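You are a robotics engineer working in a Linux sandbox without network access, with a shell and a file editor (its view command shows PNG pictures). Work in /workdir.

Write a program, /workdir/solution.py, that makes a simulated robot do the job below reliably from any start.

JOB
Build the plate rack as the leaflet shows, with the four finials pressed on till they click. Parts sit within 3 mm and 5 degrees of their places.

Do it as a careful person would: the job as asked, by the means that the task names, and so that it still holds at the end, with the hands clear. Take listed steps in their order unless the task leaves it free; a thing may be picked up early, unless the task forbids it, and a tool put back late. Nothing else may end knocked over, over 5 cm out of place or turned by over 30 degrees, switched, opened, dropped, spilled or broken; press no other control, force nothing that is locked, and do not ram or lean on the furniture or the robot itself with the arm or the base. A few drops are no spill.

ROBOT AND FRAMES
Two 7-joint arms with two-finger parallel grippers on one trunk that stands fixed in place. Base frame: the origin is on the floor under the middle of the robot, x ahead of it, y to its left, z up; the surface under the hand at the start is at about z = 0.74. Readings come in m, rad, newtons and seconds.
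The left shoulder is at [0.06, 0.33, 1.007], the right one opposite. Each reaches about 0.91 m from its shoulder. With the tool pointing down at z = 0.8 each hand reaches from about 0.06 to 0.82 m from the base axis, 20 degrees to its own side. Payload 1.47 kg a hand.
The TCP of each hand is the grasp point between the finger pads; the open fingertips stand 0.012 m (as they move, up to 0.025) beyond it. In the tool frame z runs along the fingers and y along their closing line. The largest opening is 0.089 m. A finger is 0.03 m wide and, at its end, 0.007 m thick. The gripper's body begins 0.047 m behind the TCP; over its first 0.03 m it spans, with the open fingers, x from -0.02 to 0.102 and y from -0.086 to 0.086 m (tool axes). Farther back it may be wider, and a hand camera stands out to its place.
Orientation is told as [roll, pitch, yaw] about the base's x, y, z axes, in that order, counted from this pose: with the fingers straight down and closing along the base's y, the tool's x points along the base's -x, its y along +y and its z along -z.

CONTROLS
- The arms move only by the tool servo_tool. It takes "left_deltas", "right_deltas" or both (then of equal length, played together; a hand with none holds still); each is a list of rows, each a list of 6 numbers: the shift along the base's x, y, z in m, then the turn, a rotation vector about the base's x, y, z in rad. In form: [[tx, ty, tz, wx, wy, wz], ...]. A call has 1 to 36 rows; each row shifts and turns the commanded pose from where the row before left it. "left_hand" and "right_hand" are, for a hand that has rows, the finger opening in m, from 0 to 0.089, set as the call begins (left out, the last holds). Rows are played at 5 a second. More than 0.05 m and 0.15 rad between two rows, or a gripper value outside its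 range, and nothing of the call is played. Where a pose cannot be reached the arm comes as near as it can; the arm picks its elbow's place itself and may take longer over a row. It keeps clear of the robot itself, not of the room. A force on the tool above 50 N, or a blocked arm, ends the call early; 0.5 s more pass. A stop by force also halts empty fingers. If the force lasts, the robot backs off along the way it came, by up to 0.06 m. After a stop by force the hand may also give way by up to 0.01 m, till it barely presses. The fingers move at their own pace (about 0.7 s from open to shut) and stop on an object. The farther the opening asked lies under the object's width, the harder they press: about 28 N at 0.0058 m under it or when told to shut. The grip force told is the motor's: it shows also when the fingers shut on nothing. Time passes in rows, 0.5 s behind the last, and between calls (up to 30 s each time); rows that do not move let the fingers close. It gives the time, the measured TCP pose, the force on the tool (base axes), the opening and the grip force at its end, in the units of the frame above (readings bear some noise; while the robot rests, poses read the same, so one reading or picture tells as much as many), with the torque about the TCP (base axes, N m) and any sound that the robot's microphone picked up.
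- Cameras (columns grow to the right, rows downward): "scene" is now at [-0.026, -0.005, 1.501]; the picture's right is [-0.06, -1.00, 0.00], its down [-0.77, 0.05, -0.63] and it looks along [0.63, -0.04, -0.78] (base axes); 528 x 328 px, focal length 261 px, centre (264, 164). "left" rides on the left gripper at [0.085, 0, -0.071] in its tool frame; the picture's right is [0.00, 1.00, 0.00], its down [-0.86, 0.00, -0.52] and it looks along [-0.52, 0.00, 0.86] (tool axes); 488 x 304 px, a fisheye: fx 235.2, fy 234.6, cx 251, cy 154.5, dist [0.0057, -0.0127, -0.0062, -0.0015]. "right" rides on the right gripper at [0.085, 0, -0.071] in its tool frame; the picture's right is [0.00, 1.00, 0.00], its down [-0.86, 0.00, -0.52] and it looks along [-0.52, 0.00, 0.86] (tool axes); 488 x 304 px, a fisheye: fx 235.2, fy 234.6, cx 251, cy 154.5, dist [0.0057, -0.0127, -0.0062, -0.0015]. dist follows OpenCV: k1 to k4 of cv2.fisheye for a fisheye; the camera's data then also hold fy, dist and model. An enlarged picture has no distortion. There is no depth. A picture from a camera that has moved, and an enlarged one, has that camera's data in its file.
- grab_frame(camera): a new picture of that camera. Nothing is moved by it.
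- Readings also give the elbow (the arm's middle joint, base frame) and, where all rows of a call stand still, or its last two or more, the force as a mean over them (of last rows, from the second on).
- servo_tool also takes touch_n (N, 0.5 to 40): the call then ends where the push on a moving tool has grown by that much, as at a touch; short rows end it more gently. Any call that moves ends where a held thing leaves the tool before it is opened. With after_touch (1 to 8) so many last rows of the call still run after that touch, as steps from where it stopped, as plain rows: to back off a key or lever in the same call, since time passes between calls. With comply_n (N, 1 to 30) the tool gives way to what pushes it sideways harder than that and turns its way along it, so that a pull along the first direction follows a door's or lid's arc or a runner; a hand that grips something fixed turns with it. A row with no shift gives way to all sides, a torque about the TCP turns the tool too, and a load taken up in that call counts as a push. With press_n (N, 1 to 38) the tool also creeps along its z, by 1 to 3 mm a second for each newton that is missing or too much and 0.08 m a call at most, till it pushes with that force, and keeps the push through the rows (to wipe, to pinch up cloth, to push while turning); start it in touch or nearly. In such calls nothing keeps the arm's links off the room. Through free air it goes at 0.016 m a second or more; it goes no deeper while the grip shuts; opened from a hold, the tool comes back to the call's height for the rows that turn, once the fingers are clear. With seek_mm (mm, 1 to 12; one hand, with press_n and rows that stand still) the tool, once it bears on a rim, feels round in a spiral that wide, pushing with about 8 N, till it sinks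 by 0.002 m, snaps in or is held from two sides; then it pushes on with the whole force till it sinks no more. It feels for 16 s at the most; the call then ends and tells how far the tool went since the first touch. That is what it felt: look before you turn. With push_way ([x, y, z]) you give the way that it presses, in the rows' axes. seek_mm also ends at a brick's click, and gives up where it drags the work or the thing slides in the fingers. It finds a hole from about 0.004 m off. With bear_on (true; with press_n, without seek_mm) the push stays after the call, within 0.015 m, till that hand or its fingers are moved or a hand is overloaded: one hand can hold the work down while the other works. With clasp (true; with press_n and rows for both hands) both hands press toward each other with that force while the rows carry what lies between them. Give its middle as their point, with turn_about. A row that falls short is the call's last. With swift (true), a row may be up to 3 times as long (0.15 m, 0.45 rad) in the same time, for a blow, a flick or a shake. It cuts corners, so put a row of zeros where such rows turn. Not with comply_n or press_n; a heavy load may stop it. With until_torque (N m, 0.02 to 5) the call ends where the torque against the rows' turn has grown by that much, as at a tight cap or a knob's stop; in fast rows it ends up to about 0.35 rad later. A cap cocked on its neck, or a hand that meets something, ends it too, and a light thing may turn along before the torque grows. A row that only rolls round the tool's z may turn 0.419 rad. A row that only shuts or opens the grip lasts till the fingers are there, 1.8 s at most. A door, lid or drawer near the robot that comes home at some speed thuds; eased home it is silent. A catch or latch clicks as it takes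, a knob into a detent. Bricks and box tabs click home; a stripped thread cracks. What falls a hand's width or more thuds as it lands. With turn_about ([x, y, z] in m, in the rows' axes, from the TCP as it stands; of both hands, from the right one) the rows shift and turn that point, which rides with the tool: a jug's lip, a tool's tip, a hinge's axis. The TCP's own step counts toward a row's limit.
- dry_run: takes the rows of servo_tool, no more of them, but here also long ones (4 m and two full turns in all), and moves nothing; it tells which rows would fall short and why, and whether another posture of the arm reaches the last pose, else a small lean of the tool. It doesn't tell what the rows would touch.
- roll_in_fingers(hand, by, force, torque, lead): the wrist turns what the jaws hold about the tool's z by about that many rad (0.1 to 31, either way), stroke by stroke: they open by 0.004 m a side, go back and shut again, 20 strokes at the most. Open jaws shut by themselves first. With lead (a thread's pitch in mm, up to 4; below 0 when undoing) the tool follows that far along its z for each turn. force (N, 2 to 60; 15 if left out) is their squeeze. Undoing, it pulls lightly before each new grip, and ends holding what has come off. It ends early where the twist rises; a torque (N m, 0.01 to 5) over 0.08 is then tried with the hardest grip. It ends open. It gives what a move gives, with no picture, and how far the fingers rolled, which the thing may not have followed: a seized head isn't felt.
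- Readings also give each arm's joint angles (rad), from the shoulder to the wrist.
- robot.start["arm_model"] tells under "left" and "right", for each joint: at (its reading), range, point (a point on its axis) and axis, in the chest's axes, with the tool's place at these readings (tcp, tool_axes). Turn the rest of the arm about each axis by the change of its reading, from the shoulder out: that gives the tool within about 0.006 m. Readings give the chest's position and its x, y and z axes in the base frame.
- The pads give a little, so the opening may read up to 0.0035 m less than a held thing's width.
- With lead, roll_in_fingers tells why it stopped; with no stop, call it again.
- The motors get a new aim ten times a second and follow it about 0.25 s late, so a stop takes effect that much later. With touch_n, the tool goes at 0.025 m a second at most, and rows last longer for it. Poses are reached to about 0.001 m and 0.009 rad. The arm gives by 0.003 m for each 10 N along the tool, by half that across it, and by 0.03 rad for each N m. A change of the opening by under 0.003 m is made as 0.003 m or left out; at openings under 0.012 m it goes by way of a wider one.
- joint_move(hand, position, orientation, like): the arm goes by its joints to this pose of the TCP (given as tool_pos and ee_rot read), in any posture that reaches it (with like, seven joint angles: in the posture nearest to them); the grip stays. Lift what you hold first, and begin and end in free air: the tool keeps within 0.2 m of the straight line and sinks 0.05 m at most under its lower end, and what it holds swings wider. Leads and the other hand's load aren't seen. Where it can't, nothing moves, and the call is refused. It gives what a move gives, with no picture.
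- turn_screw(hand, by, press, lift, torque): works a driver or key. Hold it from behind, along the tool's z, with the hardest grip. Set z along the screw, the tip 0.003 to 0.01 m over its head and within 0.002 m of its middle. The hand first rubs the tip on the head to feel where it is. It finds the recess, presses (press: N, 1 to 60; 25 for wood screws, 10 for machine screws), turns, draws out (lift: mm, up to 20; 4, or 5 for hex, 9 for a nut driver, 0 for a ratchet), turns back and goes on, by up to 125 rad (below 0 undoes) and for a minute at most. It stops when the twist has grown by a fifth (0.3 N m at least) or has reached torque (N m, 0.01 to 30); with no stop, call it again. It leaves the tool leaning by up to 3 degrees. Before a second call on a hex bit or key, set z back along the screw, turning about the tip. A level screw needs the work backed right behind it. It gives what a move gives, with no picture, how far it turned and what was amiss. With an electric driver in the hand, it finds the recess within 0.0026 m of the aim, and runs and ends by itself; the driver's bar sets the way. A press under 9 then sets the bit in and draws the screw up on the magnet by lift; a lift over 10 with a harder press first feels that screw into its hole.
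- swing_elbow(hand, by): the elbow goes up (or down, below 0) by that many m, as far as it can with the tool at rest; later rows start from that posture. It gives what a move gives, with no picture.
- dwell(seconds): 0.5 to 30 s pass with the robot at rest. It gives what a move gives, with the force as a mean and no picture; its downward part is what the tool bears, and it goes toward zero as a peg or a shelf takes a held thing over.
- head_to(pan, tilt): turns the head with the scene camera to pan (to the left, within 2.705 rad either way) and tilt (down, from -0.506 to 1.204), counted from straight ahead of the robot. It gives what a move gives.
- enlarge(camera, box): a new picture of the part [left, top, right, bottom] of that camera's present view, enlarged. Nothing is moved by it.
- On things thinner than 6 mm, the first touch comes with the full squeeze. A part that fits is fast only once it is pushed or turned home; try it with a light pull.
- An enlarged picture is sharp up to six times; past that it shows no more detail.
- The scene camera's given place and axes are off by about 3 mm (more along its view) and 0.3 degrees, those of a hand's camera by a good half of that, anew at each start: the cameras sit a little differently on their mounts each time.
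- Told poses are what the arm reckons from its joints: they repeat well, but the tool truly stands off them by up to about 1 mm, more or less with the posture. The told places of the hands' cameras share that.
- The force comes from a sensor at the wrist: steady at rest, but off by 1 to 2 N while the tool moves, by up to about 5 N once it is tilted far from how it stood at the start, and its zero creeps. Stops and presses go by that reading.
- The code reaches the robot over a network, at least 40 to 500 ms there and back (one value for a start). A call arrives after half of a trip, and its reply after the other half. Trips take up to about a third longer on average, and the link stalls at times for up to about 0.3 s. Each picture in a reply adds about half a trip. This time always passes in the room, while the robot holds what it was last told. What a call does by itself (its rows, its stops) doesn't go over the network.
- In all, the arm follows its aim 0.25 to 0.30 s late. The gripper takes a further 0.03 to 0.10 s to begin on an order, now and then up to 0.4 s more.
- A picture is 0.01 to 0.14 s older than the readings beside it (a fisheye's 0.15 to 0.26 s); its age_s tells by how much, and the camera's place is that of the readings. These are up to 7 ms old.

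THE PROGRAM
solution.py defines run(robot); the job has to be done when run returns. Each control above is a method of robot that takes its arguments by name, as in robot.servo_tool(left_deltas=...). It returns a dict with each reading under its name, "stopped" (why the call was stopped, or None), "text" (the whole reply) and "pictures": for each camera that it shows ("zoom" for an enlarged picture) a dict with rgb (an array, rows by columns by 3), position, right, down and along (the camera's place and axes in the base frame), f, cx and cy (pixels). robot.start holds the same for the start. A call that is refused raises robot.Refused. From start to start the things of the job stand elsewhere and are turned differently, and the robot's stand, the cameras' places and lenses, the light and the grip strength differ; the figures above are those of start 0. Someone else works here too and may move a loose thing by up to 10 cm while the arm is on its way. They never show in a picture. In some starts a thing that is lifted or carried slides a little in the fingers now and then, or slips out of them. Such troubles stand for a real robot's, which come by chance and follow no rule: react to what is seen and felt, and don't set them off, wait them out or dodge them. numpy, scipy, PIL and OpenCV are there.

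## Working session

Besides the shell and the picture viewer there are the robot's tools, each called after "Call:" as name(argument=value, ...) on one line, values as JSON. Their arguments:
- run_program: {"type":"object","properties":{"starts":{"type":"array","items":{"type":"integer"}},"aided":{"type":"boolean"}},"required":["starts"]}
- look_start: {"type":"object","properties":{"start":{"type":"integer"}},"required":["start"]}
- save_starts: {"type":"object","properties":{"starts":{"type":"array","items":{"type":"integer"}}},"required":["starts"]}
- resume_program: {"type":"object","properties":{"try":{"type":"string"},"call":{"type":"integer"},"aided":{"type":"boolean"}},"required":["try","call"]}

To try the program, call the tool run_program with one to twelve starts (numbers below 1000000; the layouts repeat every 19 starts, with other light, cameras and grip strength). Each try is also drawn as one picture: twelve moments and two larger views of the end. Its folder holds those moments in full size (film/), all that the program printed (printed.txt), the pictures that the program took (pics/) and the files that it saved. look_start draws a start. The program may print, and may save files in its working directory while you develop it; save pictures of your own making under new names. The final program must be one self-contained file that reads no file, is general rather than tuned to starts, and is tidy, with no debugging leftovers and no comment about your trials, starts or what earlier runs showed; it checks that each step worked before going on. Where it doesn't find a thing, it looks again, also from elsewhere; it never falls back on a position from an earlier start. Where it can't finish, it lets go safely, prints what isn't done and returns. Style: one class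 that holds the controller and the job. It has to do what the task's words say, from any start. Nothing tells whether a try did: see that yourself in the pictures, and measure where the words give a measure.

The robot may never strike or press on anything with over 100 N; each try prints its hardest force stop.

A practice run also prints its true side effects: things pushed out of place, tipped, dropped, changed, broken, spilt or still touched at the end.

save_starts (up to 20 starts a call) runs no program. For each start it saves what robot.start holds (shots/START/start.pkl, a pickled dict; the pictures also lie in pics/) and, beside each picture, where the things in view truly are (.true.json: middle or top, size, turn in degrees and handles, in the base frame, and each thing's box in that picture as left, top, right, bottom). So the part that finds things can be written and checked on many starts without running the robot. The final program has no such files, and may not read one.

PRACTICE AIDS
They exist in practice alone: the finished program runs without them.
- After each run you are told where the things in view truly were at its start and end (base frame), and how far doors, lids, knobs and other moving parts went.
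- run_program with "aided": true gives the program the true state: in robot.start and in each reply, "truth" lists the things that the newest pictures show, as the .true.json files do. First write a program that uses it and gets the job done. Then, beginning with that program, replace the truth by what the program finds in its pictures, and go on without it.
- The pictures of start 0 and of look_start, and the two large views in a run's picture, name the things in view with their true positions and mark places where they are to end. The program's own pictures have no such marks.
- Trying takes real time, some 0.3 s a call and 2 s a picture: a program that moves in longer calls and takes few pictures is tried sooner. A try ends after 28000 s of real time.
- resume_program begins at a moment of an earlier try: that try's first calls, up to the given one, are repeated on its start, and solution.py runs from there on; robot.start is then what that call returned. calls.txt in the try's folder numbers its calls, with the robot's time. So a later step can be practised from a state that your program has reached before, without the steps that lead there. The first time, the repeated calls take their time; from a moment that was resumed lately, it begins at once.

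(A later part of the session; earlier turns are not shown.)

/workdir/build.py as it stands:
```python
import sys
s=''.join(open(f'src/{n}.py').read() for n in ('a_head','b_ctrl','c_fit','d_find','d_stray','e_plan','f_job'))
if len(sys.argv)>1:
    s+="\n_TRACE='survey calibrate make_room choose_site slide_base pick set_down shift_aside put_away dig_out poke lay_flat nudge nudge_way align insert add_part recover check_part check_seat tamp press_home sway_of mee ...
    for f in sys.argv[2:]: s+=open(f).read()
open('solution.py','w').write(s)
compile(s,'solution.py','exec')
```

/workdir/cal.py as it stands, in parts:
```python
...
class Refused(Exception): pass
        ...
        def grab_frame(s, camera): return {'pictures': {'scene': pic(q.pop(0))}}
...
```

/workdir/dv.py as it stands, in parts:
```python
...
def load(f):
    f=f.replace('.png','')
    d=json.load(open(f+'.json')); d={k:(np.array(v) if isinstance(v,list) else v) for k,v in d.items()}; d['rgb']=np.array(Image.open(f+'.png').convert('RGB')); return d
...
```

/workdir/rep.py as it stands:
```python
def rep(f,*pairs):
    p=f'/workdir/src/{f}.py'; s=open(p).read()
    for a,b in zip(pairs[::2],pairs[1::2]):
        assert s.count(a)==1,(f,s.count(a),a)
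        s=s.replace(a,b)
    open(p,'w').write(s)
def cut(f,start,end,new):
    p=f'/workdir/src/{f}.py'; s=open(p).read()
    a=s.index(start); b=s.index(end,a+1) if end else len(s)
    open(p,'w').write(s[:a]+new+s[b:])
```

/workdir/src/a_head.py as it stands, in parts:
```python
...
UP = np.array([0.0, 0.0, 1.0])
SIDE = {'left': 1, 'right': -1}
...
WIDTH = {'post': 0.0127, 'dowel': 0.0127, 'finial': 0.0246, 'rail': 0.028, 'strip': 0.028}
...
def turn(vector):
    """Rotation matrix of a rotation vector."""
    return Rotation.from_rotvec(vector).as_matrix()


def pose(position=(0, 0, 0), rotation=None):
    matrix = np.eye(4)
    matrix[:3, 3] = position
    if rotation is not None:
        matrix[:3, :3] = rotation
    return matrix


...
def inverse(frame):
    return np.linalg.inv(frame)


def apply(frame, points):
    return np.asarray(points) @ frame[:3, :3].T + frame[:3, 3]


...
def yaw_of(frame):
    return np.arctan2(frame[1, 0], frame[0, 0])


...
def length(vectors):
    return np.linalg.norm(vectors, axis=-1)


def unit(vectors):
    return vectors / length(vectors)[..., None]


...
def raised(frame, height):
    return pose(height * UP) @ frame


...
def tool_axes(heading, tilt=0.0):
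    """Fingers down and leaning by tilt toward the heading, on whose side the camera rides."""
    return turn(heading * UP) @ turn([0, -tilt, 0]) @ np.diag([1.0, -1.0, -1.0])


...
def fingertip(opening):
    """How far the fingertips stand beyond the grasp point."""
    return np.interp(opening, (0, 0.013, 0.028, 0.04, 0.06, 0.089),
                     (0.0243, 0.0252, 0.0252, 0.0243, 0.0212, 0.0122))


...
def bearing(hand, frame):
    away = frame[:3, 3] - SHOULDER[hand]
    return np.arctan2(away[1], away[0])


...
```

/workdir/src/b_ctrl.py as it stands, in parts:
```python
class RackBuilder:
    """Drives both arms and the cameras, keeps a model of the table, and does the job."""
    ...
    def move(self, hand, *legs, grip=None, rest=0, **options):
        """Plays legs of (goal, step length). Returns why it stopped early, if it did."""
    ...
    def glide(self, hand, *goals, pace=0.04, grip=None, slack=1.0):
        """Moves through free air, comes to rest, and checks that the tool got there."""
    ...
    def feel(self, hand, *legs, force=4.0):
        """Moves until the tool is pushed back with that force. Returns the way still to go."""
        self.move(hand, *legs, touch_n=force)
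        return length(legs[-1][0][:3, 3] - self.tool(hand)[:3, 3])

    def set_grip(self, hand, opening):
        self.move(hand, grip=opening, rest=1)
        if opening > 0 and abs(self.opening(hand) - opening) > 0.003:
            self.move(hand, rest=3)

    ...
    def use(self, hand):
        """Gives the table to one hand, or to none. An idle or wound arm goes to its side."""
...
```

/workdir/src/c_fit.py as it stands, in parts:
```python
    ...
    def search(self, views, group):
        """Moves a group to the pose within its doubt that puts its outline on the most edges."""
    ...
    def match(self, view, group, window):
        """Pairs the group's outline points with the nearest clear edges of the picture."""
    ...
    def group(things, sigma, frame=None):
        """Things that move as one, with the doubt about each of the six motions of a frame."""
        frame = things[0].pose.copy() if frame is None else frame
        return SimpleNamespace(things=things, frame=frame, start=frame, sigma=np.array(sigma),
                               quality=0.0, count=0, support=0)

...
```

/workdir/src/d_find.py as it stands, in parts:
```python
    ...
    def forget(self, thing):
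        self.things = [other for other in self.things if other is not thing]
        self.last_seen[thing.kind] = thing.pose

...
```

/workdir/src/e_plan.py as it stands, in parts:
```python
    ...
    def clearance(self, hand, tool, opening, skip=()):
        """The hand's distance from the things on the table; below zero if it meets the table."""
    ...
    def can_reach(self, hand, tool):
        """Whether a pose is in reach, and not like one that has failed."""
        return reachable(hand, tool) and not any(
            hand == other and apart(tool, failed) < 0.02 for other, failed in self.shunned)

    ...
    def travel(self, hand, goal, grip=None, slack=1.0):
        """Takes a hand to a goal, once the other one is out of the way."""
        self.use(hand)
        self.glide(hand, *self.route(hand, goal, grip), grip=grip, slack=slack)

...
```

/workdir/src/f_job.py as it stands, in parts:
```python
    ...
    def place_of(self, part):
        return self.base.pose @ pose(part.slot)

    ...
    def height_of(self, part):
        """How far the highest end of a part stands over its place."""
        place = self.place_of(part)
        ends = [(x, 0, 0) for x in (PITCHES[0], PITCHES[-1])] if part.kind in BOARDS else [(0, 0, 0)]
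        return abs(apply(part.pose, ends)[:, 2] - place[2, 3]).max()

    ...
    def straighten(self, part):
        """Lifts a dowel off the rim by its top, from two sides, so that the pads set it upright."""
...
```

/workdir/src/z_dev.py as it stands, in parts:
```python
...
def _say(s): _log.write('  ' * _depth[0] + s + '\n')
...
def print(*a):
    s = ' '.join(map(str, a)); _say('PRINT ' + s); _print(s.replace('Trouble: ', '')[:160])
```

```bash
cd /workdir; show(){ f=runs/039_start$1/trace.txt; a=$(grep -n "straighten.*t=$2" $f | head -1| cut -d: -f1); b=$(awk -v a=$a 'NR>a && /RESULT/{print NR; exit}' $f); echo "== $1 $2"; sed -n "$((a)),$((b))p" $f | sed -E 's/ j\[.*\]//; s/^ +//; s/ h[-0-9.]+ t[-0-9.]+\]/]/' | awk '/^#/{match($0,/F\[.*\]/); split(substr($0,RSTART+2,RLENGTH-3),F," "); if (F[3]>4 && F[3]<18) next} {print}' | grep -v "TRUTH post" | cut -c1-90; }; show 141 654; show 141 857; show 33 523
```

```text
== 141 654
straighten dowel@[0.6815 -0.0054 0.7612 y84.3 l0.0] t=654
#380 r n13  [0.6816 -0.0029 0.9227] F[-0.1  0.1 -0.2] o0.0318  
#381 r n8 T3.0 [0.6815 -0.0027 0.8918] F[-0.3  0.3  0. ] o0.0318  
TRUTH dowel [ 0.677 -0.054  0.805] t1 [0.748, 0.863]
#382 r n1  [0.6815 -0.0024 0.8922] F[-0.1  0.2  0.2] o0.0129  
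TRUTH dowel [ 0.682 -0.004  0.822] t2 [0.764, 0.879]
TRUTH rail [0.684 0.021 0.859] t0 [0.851, 0.867]
#383 r n8  [0.6816 -0.0025 0.8964] F[ 0.   0.3 -0.8] o0.0129  
TRUTH dowel [ 0.682 -0.004  0.818] t2 [0.76, 0.875]
TRUTH rail [0.684 0.021 0.855] t0 [0.847, 0.863]
#384 r n7 T6.0 [0.6816 -0.0025 0.8925] F[-0.8  0.1  2.6] o0.0129  
TRUTH dowel [ 0.682 -0.004  0.818] t1 [0.76, 0.875]
#385 r n1  [0.6816 -0.0026 0.8902] F[-0.1  0.2 -0.2] o0.0325  
#386 r n6  [0.6812 -0.0026 0.9226] F[-0.4  0.  -0.1] o0.0325  
#387 r n15  [0.6841 -0.0054 0.9218] F[-0.3  0.3 -0.4] o0.0325  
#388 r n3  [0.6841 -0.0054 0.9240] F[-0.4  0.1 -0.3] o0.0325  
#389 r n8 T3.0 [0.6837 -0.0054 0.8941] F[-0.1  0.3 -0.1] o0.0325  
#390 r n1  [0.6836 -0.0050 0.8942] F[-0.2  0.5 -0.1] o0.0129  
TRUTH dowel [ 0.682 -0.005  0.821] t1 [0.763, 0.879]
TRUTH dowel [ 0.676 -0.055  0.809] t1 [0.751, 0.866]
TRUTH rail [0.684 0.02  0.859] t0 [0.85, 0.867]
#391 r n8  [0.6837 -0.0053 0.8977] F[ 0.1  0.3 -0.8] o0.0129  
TRUTH dowel [ 0.682 -0.004  0.818] t1 [0.76, 0.875]
TRUTH dowel [ 0.677 -0.054  0.805] t1 [0.747, 0.863]
TRUTH rail [0.684 0.02  0.855] t0 [0.847, 0.863]
#392 r n7 T6.0 [0.6840 -0.0050 0.8941] F[-0.9 -0.2  2.7] o0.0129  
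#393 r n1  [0.6840 -0.0055 0.8918] F[-0.1  0.3  0. ] o0.0325  
#394 r n6  [0.6839 -0.0052 0.9237] F[-0.4  0.4 -0.1] o0.0325  
tamp dowel@[0.6815 -0.0054 0.7612 y84.3 l0.0] 0.0000 t=688
#395 r n10  [0.6882 -0.0005 0.9106] F[-0.3  0.5  0. ] o0.0  
sway_of dowel@[0.6815 -0.0054 0.7612 y84.3 l0.0] t=691
fit ov052 base q0.87 n1076 d[-0.  -0.1  0.  -0.   0.   0.1]
fit ov053 dowel q0.92 n80 d[  0.   -0.1  -0.1 -24.2 -12.3   0. ]
=[-0.0005 -0.0002  0.    ]
#398 r n6 T3.0 [0.6886 -0.0017 0.9026] F[-0.2  0.2  0.6] o0.0 STOP 5 (righttouch 
#399 r n2  [0.6888 -0.0017 0.9026] F[-0.6  0.   2.9] o0.0  
TRUTH dowel [ 0.677 -0.054  0.805] t0 [0.747, 0.863]
TRUTH dowel [ 0.683 -0.004  0.817] t2 [0.76, 0.875]
#407 r n2  [0.6887 -0.0017 0.9023] F[-0.7  0.6 19.8] o0.0  
TRUTH dowel [ 0.682 -0.004  0.817] t1 [0.759, 0.875]
#408 r n2  [0.6890 -0.0017 0.9016] F[-0.4 -0.4 21.7] o0.0  
#409 r n1  [0.6887 -0.0015 0.9011] F[-0.2  0.4 22.3] o0.0  
TRUTH dowel [ 0.682 -0.005  0.811] t1 [0.753, 0.869]
#410 r n2  [0.6890 -0.0019 0.8962] F[-1.   0.3 20.3] o0.0  
TRUTH dowel [ 0.682 -0.005  0.806] t1 [0.748, 0.863]
#411 r n3  [0.6891 -0.0018 0.8907] F[-0.1  0.3 20. ] o0.0  
TRUTH dowel [ 0.682 -0.004  0.804] t0 [0.747, 0.862]
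#412 r n3  [0.6893 -0.0012 0.8896] F[-1.2 -0.2 24.5] o0.0  
#413 r n2  [0.6896 -0.0012 0.8896] F[-0.1 -0.3 27.3] o0.0  
#414 r n2  [0.6896 -0.0012 0.8896] F[ 0.8  0.6 29.6] o0.0  
#415 r n2  [0.6898 -0.0011 0.8895] F[-1.3 -0.6 32.8] o0.0  
#416 r n2  [0.6898 -0.0012 0.8895] F[-0.3  0.4 35.6] o0.0  
#417 r n2  [0.6903 -0.0014 0.8900] F[-0.6 -0.5  2.5] o0.0 STOP 2 (right hand): the arm was
#418 r n3  [0.6883 -0.0013 0.9011] F[-0.2  0.4  0.1] o0.0  
meets_stub right [0.6886 -0.0017 0.8907] t=722
#419 r n5  [0.6777 -0.0073 0.9096] F[0.  0.4 0. ] o0.0  
#420 r n4 T3.0 [0.6775 -0.0073 0.8943] F[-0.1  0.   0.1] o0.0  
#421 r n3  [0.6776 -0.0073 0.9095] F[-0.2  0.4  0.2] o0.0  
=bool
RESULT again 0.0007
== 141 857
straighten dowel@[0.6875 0.0446 0.7611 y84.3 l0.0] t=857
#503 l n15  [0.6877 0.0384 0.9225] F[ 0.1 -0.2  0.4] o0.0318  
#504 l n8 T3.0 [0.6884 0.0386 0.8928] F[ 0.6 -0.3  0.5] o0.0318  
TRUTH dowel [ 0.677 -0.055  0.805] t0 [0.748, 0.863]
TRUTH rail [0.685 0.019 0.855] t1 [0.847, 0.864]
#505 l n1  [0.6883 0.0385 0.8923] F[ 0.1 -0.2  0.8] o0.0129  
TRUTH dowel [0.686 0.046 0.823] t4 [0.765, 0.881]
TRUTH dowel [ 0.682 -0.005  0.808] t1 [0.75, 0.866]
TRUTH dowel [ 0.677 -0.055  0.808] t0 [0.751, 0.866]
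TRUTH rail [0.685 0.02  0.859] t0 [0.85, 0.868]
#506 l n8  [0.6879 0.0388 0.8960] F[-0.1 -0.4 -0.6] o0.0129  
TRUTH dowel [0.686 0.046 0.819] t3 [0.761, 0.877]
TRUTH dowel [ 0.682 -0.005  0.805] t0 [0.747, 0.863]
TRUTH dowel [ 0.677 -0.055  0.805] t0 [0.748, 0.863]
TRUTH rail [0.685 0.02  0.855] t0 [0.847, 0.864]
#507 l n7 T6.0 [0.6877 0.0386 0.8923] F[-0.4 -0.2  2.9] o0.0129  
TRUTH dowel [0.686 0.046 0.819] t4 [0.761, 0.877]
TRUTH dowel [ 0.683 -0.005  0.805] t1 [0.747, 0.863]
TRUTH dowel [ 0.677 -0.055  0.805] t1 [0.748, 0.863]
TRUTH rail [0.685 0.019 0.855] t1 [0.847, 0.864]
#508 l n1  [0.6883 0.0388 0.8897] F[ 0.  -0.3  0.7] o0.0325  
#509 l n6  [0.6883 0.0393 0.9220] F[ 0.  -0.2  0.7] o0.0325  
#510 l n15  [0.6909 0.0440 0.9231] F[ 0.3 -0.1  0.7] o0.0325  
#511 l n8 T3.0 [0.6908 0.0439 0.8931] F[-0.1  0.1  0.6] o0.0325  
TRUTH dowel [0.686 0.046 0.819] t3 [0.761, 0.877]
TRUTH dowel [ 0.678 -0.054  0.806] t1 [0.748, 0.863]
#512 l n1  [0.6907 0.0438 0.8933] F[-0.1 -0.2  0.9] o0.0129  
TRUTH dowel [0.686 0.046 0.823] t3 [0.765, 0.881]
TRUTH dowel [ 0.682 -0.004  0.809] t1 [0.751, 0.867]
TRUTH dowel [ 0.677 -0.054  0.81 ] t1 [0.752, 0.867]
TRUTH rail [0.685 0.02  0.859] t1 [0.851, 0.868]
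#513 l n8  [0.6904 0.0438 0.8972] F[-0.1 -0.3 -0.4] o0.0129  
TRUTH dowel [0.686 0.046 0.819] t4 [0.761, 0.877]
TRUTH dowel [ 0.683 -0.004  0.805] t1 [0.747, 0.863]
TRUTH dowel [ 0.678 -0.054  0.806] t1 [0.748, 0.863]
TRUTH rail [0.686 0.02  0.855] t1 [0.847, 0.864]
#514 l n7 T6.0 [0.6909 0.0437 0.8931] F[ 0.1 -0.3  3.4] o0.0129  
TRUTH dowel [0.686 0.046 0.819] t3 [0.761, 0.877]
TRUTH dowel [ 0.683 -0.005  0.805] t0 [0.747, 0.862]
TRUTH dowel [ 0.677 -0.054  0.805] t0 [0.748, 0.863]
TRUTH rail [0.685 0.02  0.855] t0 [0.847, 0.863]
#515 l n1  [0.6908 0.0440 0.8910] F[ 0.1 -0.3  0.6] o0.0325  
#516 l n6  [0.6906 0.0442 0.9230] F[ 0.  -0.2  0.5] o0.0325  
tamp dowel@[0.6875 0.0446 0.7611 y84.3 l0.0] 0.0000 t=890
#517 l n7  [0.6979 0.0398 0.9086] F[0.3 0.  0.6] o0.0  
sway_of dowel@[0.6875 0.0446 0.7611 y84.3 l0.0] t=892
fit ov063 base q0.75 n1157 d[-0.  -0.3 -0.   0.   0.  -1.6]
fit ov064 dowel q0.86 n78 d[ -0.    0.1   1.3  36.2 -22.5  -0. ]
=[ 0.0007 -0.0005  0.    ]
WORD stopped in row 5 (left hand): the force on the tool changed by as much as was asked; 
#520 l n6 T3.0 [0.6981 0.0394 0.9018] F[-0.2 -0.2  1.2] o0.0 STOP 5 (lefttouch 
#521 l n2  [0.6983 0.0394 0.9018] F[-0.3  0.   3.6] o0.0  
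TRUTH dowel [ 0.683 -0.005  0.805] t1 [0.747, 0.862]
TRUTH dowel [ 0.682 -0.005  0.805] t0 [0.747, 0.862]
TRUTH dowel [0.686 0.046 0.819] t2 [0.761, 0.876]
TRUTH dowel [0.687 0.045 0.818] t2 [0.76, 0.876]
TRUTH dowel [ 0.683 -0.005  0.805] t1 [0.747, 0.862]
TRUTH dowel [0.688 0.045 0.816] t0 [0.759, 0.874]
TRUTH dowel [ 0.683 -0.005  0.805] t0 [0.747, 0.862]
TRUTH dowel [0.687 0.045 0.814] t0 [0.756, 0.872]
TRUTH dowel [0.687 0.045 0.809] t0 [0.752, 0.867]
#531 l n3  [0.6972 0.0399 0.8922] F[-0.9  1.  18. ] o0.0  
TRUTH dowel [0.687 0.045 0.805] t0 [0.747, 0.862]
TRUTH dowel [0.688 0.045 0.805] t1 [0.747, 0.862]
TRUTH dowel [ 0.683 -0.005  0.805] t1 [0.747, 0.862]
#533 l n3  [0.6977 0.0398 0.8874] F[-1.6  1.3 22.2] o0.0  
TRUTH dowel [ 0.678 -0.055  0.805] t1 [0.747, 0.863]
TRUTH rail [0.686 0.02  0.855] t1 [0.847, 0.863]
#534 l n2  [0.6978 0.0398 0.8874] F[-2.6  0.9 25.7] o0.0  
TRUTH dowel [0.687 0.045 0.804] t0 [0.747, 0.862]
TRUTH dowel [ 0.682 -0.005  0.805] t0 [0.747, 0.862]
TRUTH dowel [ 0.677 -0.055  0.805] t0 [0.747, 0.863]
TRUTH rail [0.685 0.019 0.855] t0 [0.847, 0.863]
#535 l n2  [0.6970 0.0397 0.8872] F[-1.1  0.2 29.3] o0.0  
TRUTH dowel [ 0.683 -0.005  0.805] t1 [0.747, 0.862]
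#536 l n2  [0.6975 0.0398 0.8872] F[-1.2  0.5 31.7] o0.0  
#537 l n2  [0.6976 0.0399 0.8871] F[-0.9  0.9 34.8] o0.0  
TRUTH dowel [0.688 0.044 0.805] t1 [0.747, 0.862]
TRUTH dowel [ 0.678 -0.055  0.805] t1 [0.748, 0.863]
TRUTH rail [0.686 0.019 0.855] t1 [0.847, 0.863]
#538 l n9  [0.6986 0.0396 0.8877] F[-0.5 -0.4  3. ] o0.0  
TRUTH dowel [0.687 0.044 0.805] t0 [0.747, 0.862]
TRUTH dowel [ 0.682 -0.005  0.805] t0 [0.747, 0.862]
TRUTH dowel [ 0.677 -0.055  0.805] t0 [0.748, 0.863]
TRUTH rail [0.685 0.019 0.855] t0 [0.847, 0.863]
#539 l n3  [0.6990 0.0389 0.8988] F[ 0.  -0.4  0.6] o0.0  
meets_stub left [0.6981 0.0394 0.8897] t=924
#540 l n5  [0.6887 0.0435 0.9098] F[ 0.  -0.1  0.7] o0.0  
#541 l n4 T3.0 [0.6882 0.0439 0.8939] F[0.  0.  0.7] o0.0  
#542 l n3  [0.6882 0.0437 0.9096] F[-0.3 -0.2  0.6] o0.0  
=bool
RESULT again 0.0026
== 33 523
straighten dowel@[0.6550 -0.0541 0.7624 y78.5 l0.0] t=523
#323 l n23  [0.2507 0.5590 1.0509] F[ 0.  -0.1 -0.2] o0.0  
#324 r n20  [0.6565 -0.0488 0.9200] F[ 0.2 -0.1 -0.4] o0.0319  
#325 r n8 T3.0 [0.6561 -0.0489 0.8896] F[ 0.2 -0.5  0. ] o0.0319  
TRUTH dowel [ 0.656 -0.056  0.819] t2 [0.761, 0.877]
TRUTH rail [ 0.66  -0.031  0.855] t1 [0.847, 0.863]
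#326 r n1  [0.6561 -0.0491 0.8897] F[ 0.3 -0.2  0.1] o0.0127  
TRUTH dowel [ 0.656 -0.057  0.822] t2 [0.764, 0.88]
TRUTH dowel [ 0.645 -0.104  0.809] t1 [0.751, 0.866]
TRUTH rail [ 0.66  -0.031  0.858] t1 [0.85, 0.866]
#327 r n8  [0.6562 -0.0494 0.8928] F[-0.1  0.2 -1.3] o0.0127  
TRUTH dowel [ 0.656 -0.056  0.819] t2 [0.761, 0.877]
TRUTH dowel [ 0.645 -0.104  0.806] t1 [0.748, 0.863]
TRUTH rail [ 0.66  -0.031  0.855] t1 [0.847, 0.863]
#328 r n7 T6.0 [0.6566 -0.0489 0.8898] F[-0.7 -0.9  2.5] o0.0125  
TRUTH dowel [ 0.656 -0.056  0.819] t3 [0.761, 0.877]
TRUTH rail [ 0.659 -0.031  0.855] t0 [0.847, 0.863]
#329 r n1  [0.6563 -0.0490 0.8872] F[ 0.4 -0.1  0.1] o0.0317  
#330 r n6  [0.6564 -0.0486 0.9192] F[ 0.6 -0.2 -0.5] o0.0317  
#331 r n3  [0.6558 -0.0492 0.9213] F[ 0.3 -0.2  0. ] o0.0317  
#332 r n15  [0.6603 -0.0558 0.9209] F[ 0.4 -0.1 -0.5] o0.0317  
#333 r n8 T3.0 [0.6601 -0.0562 0.8912] F[ 0.4 -0.3 -0.4] o0.0317  
TRUTH dowel [ 0.645 -0.103  0.805] t0 [0.748, 0.863]
#334 r n1  [0.6601 -0.0561 0.8914] F[ 0.4 -0.1 -0.3] o0.0127  
TRUTH dowel [ 0.655 -0.056  0.822] t3 [0.764, 0.88]
TRUTH dowel [ 0.644 -0.104  0.809] t0 [0.751, 0.866]
TRUTH rail [ 0.659 -0.03   0.858] t0 [0.85, 0.866]
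#335 r n8  [0.6598 -0.0565 0.8943] F[ 0.5 -0.2 -1.2] o0.0127  
TRUTH dowel [ 0.656 -0.056  0.819] t3 [0.761, 0.877]
TRUTH dowel [ 0.645 -0.104  0.805] t0 [0.748, 0.863]
TRUTH rail [ 0.66  -0.03   0.855] t0 [0.847, 0.863]
#336 r n7 T6.0 [0.6601 -0.0564 0.8913] F[-0.1 -0.7  2.8] o0.0127  
#337 r n1  [0.6601 -0.0562 0.8887] F[ 0.  -0.3 -0.2] o0.0317  
#338 r n6  [0.6597 -0.0562 0.9207] F[ 0.2  0.  -0.4] o0.0317  
tamp dowel@[0.6550 -0.0541 0.7624 y78.5 l0.0] 0.0000 t=562
#339 r n9  [0.6554 -0.0555 0.9072] F[0. 0. 0.] o0.0  
sway_of dowel@[0.6550 -0.0541 0.7624 y78.5 l0.0] t=565
fit ov053 base q0.82 n1154 d[ 0.1 -0.5 -0.   0.  -0.  -0.2]
fit ov054 dowel q0.81 n80 d[ -0.   -0.   -0.8 -49.4   8.5   0. ]
=[-0.001   0.0004  0.    ]
TRUTH dowel [ 0.656 -0.056  0.819] t2 [0.761, 0.877]
TRUTH rail [ 0.66  -0.03   0.855] t1 [0.847, 0.863]
#342 r n6 T3.0 [0.6552 -0.0548 0.9012] F[ 0.1 -0.2  0.1] o0.0 STOP 4 (righttouch 
#343 r n2  [0.6551 -0.0547 0.9011] F[ 0.  -0.7  2.4] o0.0  
TRUTH dowel [ 0.646 -0.103  0.806] t1 [0.748, 0.863]
TRUTH dowel [ 0.645 -0.103  0.805] t0 [0.748, 0.863]
TRUTH rail [ 0.66  -0.03   0.855] t0 [0.847, 0.863]
TRUTH rail [ 0.661 -0.03   0.855] t1 [0.847, 0.863]
TRUTH dowel [ 0.655 -0.055  0.819] t1 [0.761, 0.876]
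TRUTH rail [ 0.66  -0.03   0.855] t0 [0.847, 0.863]
TRUTH dowel [ 0.655 -0.055  0.818] t0 [0.761, 0.876]
TRUTH dowel [ 0.655 -0.054  0.815] t0 [0.758, 0.873]
TRUTH dowel [ 0.655 -0.054  0.81 ] t0 [0.752, 0.868]
TRUTH dowel [ 0.656 -0.054  0.806] t0 [0.748, 0.863]
#353 r n3  [0.6559 -0.0553 0.8874] F[-1.4 -1.  21.4] o0.0  
#354 r n2  [0.6559 -0.0552 0.8874] F[-2.3 -2.1 25.4] o0.0  
#355 r n2  [0.6561 -0.0553 0.8874] F[-3.4 -1.7 29. ] o0.0  
#356 r n2  [0.6562 -0.0552 0.8873] F[-2.8 -2.1 32.2] o0.0  
#357 r n7  [0.6559 -0.0551 0.8875] F[ 0.3 -0.6  2.1] o0.0  
#358 r n3  [0.6549 -0.0552 0.8991] F[ 0.3  0.  -0.6] o0.0  
meets_stub right [0.6552 -0.0548 0.8872] t=589
#359 r n5  [0.6441 -0.0604 0.9067] F[ 0.8 -0.2 -0.4] o0.0  
#360 r n4 T3.0 [0.6443 -0.0600 0.8919] F[ 0.4 -0.3 -0.3] o0.0  
#361 r n3  [0.6440 -0.0601 0.9071] F[ 0.3  0.  -0.4] o0.0  
=bool
RESULT again 0.0001
```

```bash
cd /workdir; python3 - <<'E'
import re,glob,numpy as np
for f in sorted(glob.glob('runs/03[2389]_*/trace.txt')+glob.glob('runs/028_*/trace.txt')):
    L=open(f).read().split('\n'); D=[]
    for i,l in enumerate(L):
        if re.match(r' *tamp dowel.* 0\.0000 t=',l):
            for k in range(i-1,i-12,-1):
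                m=re.search(r'F\[ *\S+ +\S+ +(\S+) *\]',L[k])
                if m and float(m.group(1))>6: D.append(float(m.group(1))); break
    print(f.split('/')[1], np.round(np.median(D)) if D else None, end='; ')
E
cat > ed29.py <<'E'
from rep import rep, cut
cut('f_job', "    def straighten", "    def lower", '''    def straighten(self, part):
        """Sets a dowel that stands on the rim upright, first across the row and then along it."""
        place = self.place_of(part)
        hands = sorted(SIDE, key=lambda hand: hand != self.working)
        for line in (yaw_of(place), yaw_of(place) + np.pi / 2):
            for tilt, hand in itertools.product((0, 0.1, 0.2, 0.35, 0.5), hands):
                axes = tool_axes(line - np.pi * np.round((line - bearing(hand, place)) / np.pi), tilt)
                pinch = apply(place, (0.118 + 0.01 * np.sin(tilt)) * UP)
                tool = pose(pinch - axes @ (-0.005, 0, fingertip(WIDTH['dowel'])), axes)
                if self.can_reach(hand, raised(tool, 0.03)) and self.clearance(hand, tool, 0.032, [part]) > 0:
                    self.rock(hand, tool)
                    break

    def rock(self, hand, tool):
        """Lifts a dowel a little by its top, and rocks it less and less till it hangs straight."""
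        self.travel(hand, raised(tool, 0.03), grip=0.032)
        self.feel(hand, (tool, 0.004), force=3.0)
        self.set_grip(hand, 0.0)
        low, pads = self.aim[hand], pose((fingertip(WIDTH['dowel']) - 0.005) * UP)
        swings = [raised(low, 0.004) @ pads @ pose(rotation=turn([angle, 0, 0])) @ inverse(pads)
                  for angle in np.repeat((0, 0.14, -0.11, 0.085, -0.06, 0.035, -0.015, 0), 2)]
        self.move(hand, *[(swing, 0.001) for swing in swings])
        self.feel(hand, (raised(low, -0.002), 0.001), force=6.0)
        self.set_grip(hand, 0.032)
        self.glide(hand, raised(tool, 0.03), pace=0.01)

''')
E
python3 ed29.py; grep -n "^def pose" -A8 src/a_head.py; grep -n "^def turn" -A3 src/a_head.py
```

```text
028_start130 None; 028_start131 None; 028_start132 None; 028_start133 None; 028_start134 None; 028_start135 None; 028_start136 None; 028_start137 None; 028_start138 None; 028_start139 None; 032_start140 None; 033_start141 None; 033_start142 None; 033_start143 None; 033_start144 None; 033_start145 None; 033_start146 None; 038_start136 21.0; 038_start141 16.0; 038_start143 20.0; 038_start207 16.0; 038_start215 21.0; 038_start33 15.0; 039_start141 17.0; 039_start207 16.0; 039_start33 14.0; 112:def pose(position=(0, 0, 0), rotation=None):
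113-    matrix = np.eye(4)
114-    matrix[:3, 3] = position
115-    if rotation is not None:
116-        matrix[:3, :3] = rotation
117-    return matrix
118-
119-
120-def squared(frame):
107:def turn(vector):
108-    """Rotation matrix of a rotation vector."""
109-    return Rotation.from_rotvec(vector).as_matrix()
110-
--
432:def turned_outline(profile, eye, step):
433-    """Points and tangents of the silhouette of a profile turned about z."""
434-    run = np.diff(np.r_[[(0, profile[0, 1])], profile, [(0, profile[-1, 1])]], axis=0)
435-    off_axis, bearing = length(eye[:2]), np.arctan2(eye[1], eye[0])
```

```bash
cd /workdir; cat > inject10.py <<'E'


# dev: dowels are leaned just over the base; then straightened, or pressed onto the rim; the run stops after the dowels
_sway8, _tamp8, _rock8 = RackBuilder.sway_of, RackBuilder.tamp, RackBuilder.rock
_st8 = dict(first=set(), spoil=None, stalls=0, rng=np.random.default_rng(), tilt={}, truth=[])
def _lean(self, part, tag):
    r = self.robot.grab_frame(camera='scene')
    t = min((t for t in r['truth'] if 'dowel' in t['name']), key=lambda t: length(np.array(t['centre'][:2]) - part.pose[:2, 3]))
    _say(f"LEAN {tag} t{t['tilt']} {np.array(t['centre'])} {t['foot_top_z']}")
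def _s8(self, part):
    s = _sway8(self, part)
    if _st8['spoil'] is not None:
        s, _st8['spoil'] = _st8['spoil'], None
    return s
def _spoil(self, part, across):
    n = [0]; way = [np.zeros(3)]
    def rock(hand, tool):
        n[0] += 1
        if (n[0] == 1) != across: return
        sign = _st8['rng'].choice([-1, 1])
        self.travel(hand, raised(tool, 0.03), grip=0.032)
        self.feel(hand, (tool, 0.004), force=3.0)
        self.set_grip(hand, 0.0)
        low, pads = self.aim[hand], pose((fingertip(WIDTH['dowel']) - 0.005) * UP)
        sw = [raised(low, 0.002) @ pads @ pose(rotation=turn([a, 0, 0])) @ inverse(pads) for a in (0, 0.16 * sign, 0.16 * sign, 0.16 * sign, 0.05 * sign)]
        self.move(hand, *[(s, 0.001) for s in sw], (raised(sw[-1], -0.002), 0.001), rest=2)
        way[0] = unit(-sw[1][:3, 2] * (1, 1, 0) + tool[:3, 2] * (1, 1, 0))
        self.set_grip(hand, 0.032)
        self.glide(hand, raised(tool, 0.03), pace=0.01)
    self.rock = rock
    try: self.straighten(part)
    finally: del self.rock
    return way[0]
def _t8(self, part, leave=0.0):
    first = part.kind == 'dowel' and not leave and part.slot not in _st8['first']
    if first:
        _st8['first'].add(part.slot); k = len(_st8['first'])
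        _tamp8(self, part, 0.0155)
        way = _spoil(self, part, k not in (3, 6))
        _lean(self, part, 'spoilt')
        if k % 4 == 0:
            self.straighten(part); _lean(self, part, 'straightened')
        else:
            _st8['spoil'] = -0.001 * way
    elif part.kind == 'dowel' and not leave: _lean(self, part, 'before tamp')
    _tamp8(self, part, leave)
    if part.kind == 'dowel' and not leave:
        _lean(self, part, f"RESULT {'first' if first else 'again'} {self.height_of(part):.4f}")
    if first and self.height_of(part) > 0.009:
        _st8['stalls'] += 1
        if _st8['stalls'] in (2, 3):
            if _st8['stalls'] == 3: self.forget(part)
            raise RuntimeError('injected stall')
RackBuilder.sway_of, RackBuilder.tamp = _s8, _t8
_add8 = RackBuilder.add_part
def _a8(self, kind):
    if kind == 'strip':
        self.use(None); self.robot.grab_frame(camera='scene')
        raise KeyError('stop after the dowels')
    return _add8(self, kind)
RackBuilder.add_part = _a8
E
sed -i "s/ sway_of meets_stub / sway_of meets_stub rock /" build.py; python3 build.py dev inject10.py; python3 - <<'E'
import json,glob
print(json.load(open(sorted(glob.glob('/workdir/shots/*/pics/*scene*.true.json'))[0]))[:1] if glob.glob('/workdir/shots/*/pics/*scene*.true.json') else 'none')
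E
grep -c "TRUTH" runs/039_start141/trace.txt; grep -n "WORD" runs/039_start141/trace.txt | head -5 | cut -c1-100
```

```text
519
17:WORD time: 3.4
18:WORD left_tool_pos: [0.3985, 0.2351, 1.0909]
19:WORD left_ee_rot: [0.0, 0.0, -0.002]
20:WORD left_ft_force: [0.2, -0.1, 0.1]
21:WORD left_wrist_torque: [0.02, 0.03, -0.01]Traceback (most recent call last):
  File "<stdin>", line 2, in <module>
KeyError: slice(None, 1, None)
```

Call:
run_program(starts=[141,136,143], aided=true)

```text
start 141: the program ran to its end; ended at 1746 s after 1034 calls; force stops 0; side effects: none; picture: runs/040_start141/film.png
truly, at the start (base frame, m): plate rack base middle [0.634, 0.025, 0.751], turned -96.0 degrees; corner post middle [0.603, 0.369, 0.818], turned -90.0 degrees; corner post middle [0.603, 0.323, 0.818], turned -90.0 degrees; corner post middle [0.603, 0.277, 0.818], turned -90.0 degrees; corner post middle [0.603, 0.231, 0.818], turned -90.0 degrees; dowel middle [0.555, 0.369, 0.804], turned -90.0 degrees; dowel middle [0.555, 0.323, 0.804], turned -90.0 degrees; dowel middle [0.555, 0.277, 0.804], turned -90.0 degrees; dowel middle [0.555, 0.231, 0.804], turned -90.0 degrees; dowel middle [0.507, 0.369, 0.804], turned -90.0 degrees; dowel middle [0.507, 0.323, 0.804], turned -90.0 degrees; dowel middle [0.507, 0.277, 0.804], turned -90.0 degrees; dowel middle [0.507, 0.231, 0.804], turned -90.0 degrees; drilled top rail middle [0.584, -0.216, 0.76], turned -6.0 degrees; walnut cap strip middle [0.612, -0.335, 0.756], turned 3.0 degrees; drilled top rail middle [0.615, -0.281, 0.76], turned 0.0 degrees
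truly, at the end (base frame, m): plate rack base middle [0.635, 0.025, 0.751], turned -96.0 degrees; corner post middle [0.598, 0.154, 0.814], turned -109.0 degrees; corner post middle [0.573, -0.094, 0.814], turned -129.0 degrees; corner post middle [0.698, 0.145, 0.814], turned -105.0 degrees; corner post middle [0.672, -0.104, 0.814], turned -114.0 degrees; dowel middle [0.593, 0.105, 0.805], turned -125.0 degrees; dowel middle [0.588, 0.055, 0.806], turned -117.0 degrees; dowel middle [0.583, 0.005, 0.806], turned -116.0 degrees; dowel middle [0.578, -0.044, 0.805], turned -115.0 degrees; dowel middle [0.693, 0.094, 0.805], turned -116.0 degrees; dowel middle [0.688, 0.045, 0.805], turned -112.0 degrees; dowel middle [0.682, -0.005, 0.805], turned -115.0 degrees; dowel middle [0.678, -0.055, 0.806], turned -116.0 degrees; drilled top rail middle [0.586, 0.031, 0.855], turned 84.0 degrees; walnut cap strip middle [0.612, -0.335, 0.756], turned 3.0 degrees; drilled top rail middle [0.685, 0.02, 0.855], turned 84.0 degrees
                      ~~~~~~~~~~~~~^^^^^^
  File "solution.py", line 2681, in _a8
    raise KeyError('stop after the dowels')
KeyError: 'stop after the dowels'

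real 3815 cpu 73 MB 320

start 136: the program ran to its end; ended at 1684 s after 1069 calls; force stops 0; side effects: none; picture: runs/040_start136/film.png
truly, at the start (base frame, m): plate rack base middle [0.591, -0.078, 0.751], turned 90.0 degrees; corner post middle [0.603, 0.319, 0.818], turned -90.0 degrees; corner post middle [0.603, 0.273, 0.818], turned -90.0 degrees; corner post middle [0.603, 0.227, 0.818], turned -90.0 degrees; corner post middle [0.603, 0.181, 0.818], turned -90.0 degrees; dowel middle [0.555, 0.319, 0.804], turned -90.0 degrees; dowel middle [0.555, 0.273, 0.804], turned -90.0 degrees; dowel middle [0.555, 0.227, 0.804], turned -90.0 degrees; dowel middle [0.555, 0.181, 0.804], turned -90.0 degrees; dowel middle [0.507, 0.319, 0.804], turned -90.0 degrees; dowel middle [0.507, 0.273, 0.804], turned -90.0 degrees; dowel middle [0.507, 0.227, 0.804], turned -90.0 degrees; dowel middle [0.507, 0.181, 0.804], turned -90.0 degrees; drilled top rail middle [0.615, -0.273, 0.76], turned 0.0 degrees; walnut cap strip middle [0.576, -0.395, 0.756], turned 2.0 degrees; drilled top rail middle [0.615, -0.331, 0.76], turned 0.0 degrees
truly, at the end (base frame, m): plate rack base middle [0.579, -0.066, 0.751], turned 90.0 degrees; corner post middle [0.531, 0.059, 0.814], turned -120.0 degrees; corner post middle [0.528, -0.191, 0.814], turned -125.0 degrees; corner post middle [0.631, 0.059, 0.814], turned -104.0 degrees; corner post middle [0.628, -0.191, 0.814], turned -125.0 degrees; dowel middle [0.53, 0.01, 0.805], turned -124.0 degrees; dowel middle [0.53, -0.041, 0.806], turned -122.0 degrees; dowel middle [0.529, -0.09, 0.805], turned -121.0 degrees; dowel middle [0.529, -0.141, 0.805], turned -119.0 degrees; dowel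 middle [0.63, 0.009, 0.805], turned -122.0 degrees; dowel middle [0.63, -0.041, 0.805], turned -118.0 degrees; dowel middle [0.629, -0.091, 0.806], turned -121.0 degrees; dowel middle [0.628, -0.141, 0.806], turned -122.0 degrees; drilled top rail middle [0.53, -0.065, 0.855], turned 89.0 degrees; walnut cap strip middle [0.576, -0.395, 0.756], turned 2.0 degrees; drilled top rail middle [0.629, -0.066, 0.855], turned 89.0 degrees
a post slipped out of the fingers.
                      ~~~~~~~~~~~~~^^^^^^
  File "solution.py", line 2681, in _a8
    raise KeyError('stop after the dowels')
KeyError: 'stop after the dowels'

real 3640 cpu 83 MB 349

start 143: the program ran to its end; ended at 1717 s after 1092 calls; force stops 0; side effects: none; picture: runs/040_start143/film.png
truly, at the start (base frame, m): plate rack base middle [0.703, 0.132, 0.751], turned -77.0 degrees; corner post middle [0.703, 0.469, 0.818], turned -90.0 degrees; corner post middle [0.703, 0.423, 0.818], turned -90.0 degrees; corner post middle [0.703, 0.377, 0.818], turned -90.0 degrees; corner post middle [0.703, 0.331, 0.818], turned -90.0 degrees; dowel middle [0.655, 0.469, 0.804], turned -90.0 degrees; dowel middle [0.655, 0.423, 0.804], turned -90.0 degrees; dowel middle [0.655, 0.377, 0.804], turned -90.0 degrees; dowel middle [0.655, 0.331, 0.804], turned -90.0 degrees; dowel middle [0.607, 0.469, 0.804], turned -90.0 degrees; dowel middle [0.607, 0.423, 0.804], turned -90.0 degrees; dowel middle [0.607, 0.377, 0.804], turned -90.0 degrees; dowel middle [0.607, 0.331, 0.804], turned -90.0 degrees; drilled top rail middle [0.715, -0.123, 0.76], turned 0.0 degrees; walnut cap strip middle [0.715, -0.239, 0.756], turned 0.0 degrees; drilled top rail middle [0.635, -0.192,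 0.76], turned 180.0 degrees
truly, at the end (base frame, m): plate rack base middle [0.567, 0.075, 0.751], turned -77.0 degrees; corner post middle [0.49, 0.185, 0.814], turned -118.0 degrees; corner post middle [0.546, -0.059, 0.814], turned -135.0 degrees; corner post middle [0.587, 0.208, 0.814], turned -110.0 degrees; corner post middle [0.644, -0.035, 0.814], turned -123.0 degrees; dowel middle [0.501, 0.136, 0.805], turned -131.0 degrees; dowel middle [0.512, 0.088, 0.806], turned -129.0 degrees; dowel middle [0.524, 0.039, 0.806], turned -130.0 degrees; dowel middle [0.535, -0.01, 0.806], turned -127.0 degrees; dowel middle [0.598, 0.159, 0.805], turned -120.0 degrees; dowel middle [0.61, 0.111, 0.805], turned -121.0 degrees; dowel middle [0.621, 0.062, 0.806], turned -122.0 degrees; dowel middle [0.633, 0.014, 0.806], turned -118.0 degrees; drilled top rail middle [0.615, 0.087, 0.855], turned 103.0 degrees; walnut cap strip middle [0.715, -0.239, 0.756], turned 0.0 degrees; drilled top rail middle [0.518, 0.063, 0.855], turned -77.0 degrees
a rail slipped out of the fingers.
                      ~~~~~~~~~~~~~^^^^^^
  File "solution.py", line 2681, in _a8
    raise KeyError('stop after the dowels')
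KeyError: 'stop after the dowels'

real 3483 cpu 90 MB 371
```

```bash
cd /workdir; for r in runs/040_*; do echo $r; grep -E "LEAN|PRINT Tr|^ *finish|find_seated" $r/trace.txt | sed -E 's/^ +//; s/ dowel@.*t=/ t=/; s/LEAN //; s/ \[0\.[0-9]+, 0\.[0-9]+\]//; s/\[ *([0-9.]+) +(\S+) +([0-9.]+) *\]/z\3/' | tr '\n' ';' | sed 's/spoilt/\nspoilt/g'; echo; done
```

```text
runs/040_start136
PRINT Trouble: a post slipped out of the fingers.;
spoilt t2 z0.822;RESULT first 0.0011 t0 z0.805;
spoilt t4 z0.822;RESULT first 0.0008 t0 z0.806;
spoilt t3 z0.822;RESULT first 0.0013 t0 z0.805;
spoilt t4 z0.82;straightened t1 z0.82;RESULT first 0.0004 t0 z0.805;
spoilt t3 z0.821;RESULT first 0.0005 t0 z0.805;
spoilt t4 z0.822;RESULT first 0.0004 t0 z0.805;
spoilt t4 z0.821;RESULT first 0.0003 t0 z0.806;
spoilt t3 z0.822;straightened t0 z0.821;RESULT first 0.0004 t0 z0.805;
runs/040_start141

spoilt t3 z0.82;RESULT first 0.0006 t0 z0.805;
spoilt t3 z0.821;RESULT first 0.0134 t3 z0.819;before tamp t1 z0.819;RESULT again 0.0010 t0 z0.805;
spoilt t3 z0.821;RESULT first 0.0024 t0 z0.805;
spoilt t3 z0.822;straightened t1 z0.822;RESULT first 0.0018 t0 z0.805;
spoilt t3 z0.822;RESULT first 0.0017 t0 z0.805;
spoilt t2 z0.822;RESULT first 0.0016 t0 z0.805;
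spoilt t2 z0.822;RESULT first 0.0015 t0 z0.806;
spoilt t3 z0.822;straightened t1 z0.822;RESULT first 0.0015 t0 z0.805;
runs/040_start143
PRINT Trouble: a rail slipped out of the fingers.;
spoilt t3 z0.821;RESULT first 0.0003 t0 z0.805;
spoilt t3 z0.82;RESULT first 0.0004 t0 z0.806;
spoilt t2 z0.82;RESULT first 0.0004 t0 z0.805;
spoilt t3 z0.821;straightened t0 z0.821;RESULT first 0.0004 t0 z0.805;
spoilt t3 z0.82;RESULT first 0.0004 t0 z0.805;
spoilt t3 z0.82;RESULT first 0.0003 t0 z0.805;
spoilt t3 z0.821;RESULT first 0.0004 t0 z0.806;
spoilt t3 z0.82;straightened t1 z0.82;RESULT first 0.0004 t0 z0.805;
```

```bash
cd /workdir; python3 build.py; diff final_candidate2.py solution.py; awk 'length>110' solution.py | wc -l; python3 -m pyflakes solution.py 2>&1 | head; wc -l solution.py; python3 - <<'E'
import re
s=open('solution.py').read()
for n in re.findall(r'def (\w+)',s)+re.findall(r'^([A-Z_]+) =',s,re.M):
    if len(re.findall(r'\b'+n+r'\b',s))<2: print('unused',n)
E
```

```text
82a83,84
> # How high a dowel stands whose foot has missed the base's hole.
> ON_RIM = 0.014
1158a1161,1165
>     def hanging_group(self, part, doubt):
>         """A dowel in a rail, which may lean in the play of the rail's hole."""
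>         hinge = raised(self.place_of(part), 0.107)
>         return self.group([part], (0.0003, 0.0003, doubt, 0.03, 0.03, FIXED), hinge)
> 
1405c1412
<         """Looks for a dowel that has fallen right into its slot. Returns if there is one."""
---
>         """Looks for a dowel that stands in an open slot, or nearly. Returns if there is one."""
1408a1416
>                 part.slot = slot
1410c1418
<                 group = self.seat_group(part, 0.005)
---
>                 group = self.hanging_group(part, 0.01)
1412d1419
<                     part.slot = slot
2197,2198c2204,2205
<         doubt = 0.015 if part.kind == 'dowel' else 0.005
<         if not self.refit(views, self.seat_group(part, doubt), 0.6):
---
>         group = self.hanging_group(part, 0.015) if part.kind == 'dowel' else self.seat_group(part, 0.005)
>         if not self.refit(views, group, 0.6):
2204c2211
<             part.drag = 30.0
---
>             part.pose, part.drag = raised(self.place_of(part), self.height_of(part)), 30.0
2219c2226
<             if part.kind != 'dowel' or not 0.009 < short < 0.018:
---
>             if part.kind != 'dowel' or abs(short - ON_RIM) > 0.005:
2229,2230c2236,2237
<         hinge, hanging = raised(self.place_of(part), 0.107), part.pose
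<         self.refit(views, self.group([part], (0.0003, 0.0003, 0.002, 0.03, 0.03, FIXED), hinge), 0.55)
---
>         hanging = part.pose
>         self.refit(views, self.hanging_group(part, 0.002), 0.55)
2236,2246c2243,2252
<         """Pinches a dowel's top from two sides, so that its foot swings over the base's hole."""
<         for spin in (-2, 2):
<             tools = ((hand, twins('dowel', part.pose, bearing(hand, part.pose))[spin] @ grip.pose)
<                      for grip in grips('dowel') if grip.usual for hand in SIDE)
<             for hand, tool in tools:
<                 if reachable(hand, raised(tool, 0.03)) and self.clearance(hand, tool, 0.02, [part]) > 0:
<                     self.travel(hand, raised(tool, 0.03), grip=0.02)
<                     self.feel(hand, (tool, 0.004), force=3.0)
<                     self.set_grip(hand, 0.0)
<                     self.set_grip(hand, 0.02)
<                     self.glide(hand, raised(tool, 0.03), pace=0.01)
---
>         """Sets a dowel that stands on the rim upright, first across the row and then along it."""
>         place = self.place_of(part)
>         hands = sorted(SIDE, key=lambda hand: hand != self.working)
>         for line in (yaw_of(place), yaw_of(place) + np.pi / 2):
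>             for tilt, hand in itertools.product((0, 0.1, 0.2, 0.35, 0.5), hands):
>                 axes = tool_axes(line - np.pi * np.round((line - bearing(hand, place)) / np.pi), tilt)
>                 pinch = apply(place, (0.118 + 0.01 * np.sin(tilt)) * UP)
>                 tool = pose(pinch - axes @ (-0.005, 0, fingertip(WIDTH['dowel'])), axes)
>                 if self.can_reach(hand, raised(tool, 0.03)) and self.clearance(hand, tool, 0.032, [part]) > 0:
>                     self.rock(hand, tool)
2248a2255,2267
>     def rock(self, hand, tool):
>         """Lifts a dowel a little by its top, and rocks it less and less till it hangs straight."""
>         self.travel(hand, raised(tool, 0.03), grip=0.032)
>         self.feel(hand, (tool, 0.004), force=3.0)
>         self.set_grip(hand, 0.0)
>         low, pads = self.aim[hand], pose((fingertip(WIDTH['dowel']) - 0.005) * UP)
>         swings = [raised(low, 0.004) @ pads @ pose(rotation=turn([angle, 0, 0])) @ inverse(pads)
>                   for angle in np.repeat((0, 0.14, -0.11, 0.085, -0.06, 0.035, -0.015, 0), 2)]
>         self.move(hand, *[(swing, 0.001) for swing in swings])
>         self.feel(hand, (raised(low, -0.002), 0.001), force=6.0)
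>         self.set_grip(hand, 0.032)
>         self.glide(hand, raised(tool, 0.03), pace=0.01)
> 
2316c2335,2336
<         proud = max(part.pose[2, 3] - place[2, 3] - leave, 0.0)
---
>         # A dowel that looks seated may still stand on the rim of the base's hole.
>         proud = max(part.pose[2, 3] - place[2, 3], ON_RIM * (part.kind == 'dowel'), leave) - leave
2345a2366,2367
>         if part.kind == 'dowel' and not leave and short < 0.009 and self.meets_stub(hand, down):
>             short = ON_RIM
2346a2369,2376
> 
>     def meets_stub(self, hand, down):
>         """Feels over the rail for a leaning dowel that the pressing fingers have passed by."""
>         beside = pose(-0.012 * turn(heading_of(down) * UP)[:, 0]) @ down
>         self.move(hand, (raised(down, 0.02), 0.006), (raised(beside, 0.02), 0.006), rest=1)
>         left = self.feel(hand, (raised(beside, 0.005), 0.004), force=3.0)
>         self.move(hand, (raised(beside, 0.02), 0.006))
>         return left > 0.003
0
python3.13: No module named pyflakes
2515 solution.py
unused __init__
```

```bash
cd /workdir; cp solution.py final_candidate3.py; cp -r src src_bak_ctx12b
```

```text
(no output)
```

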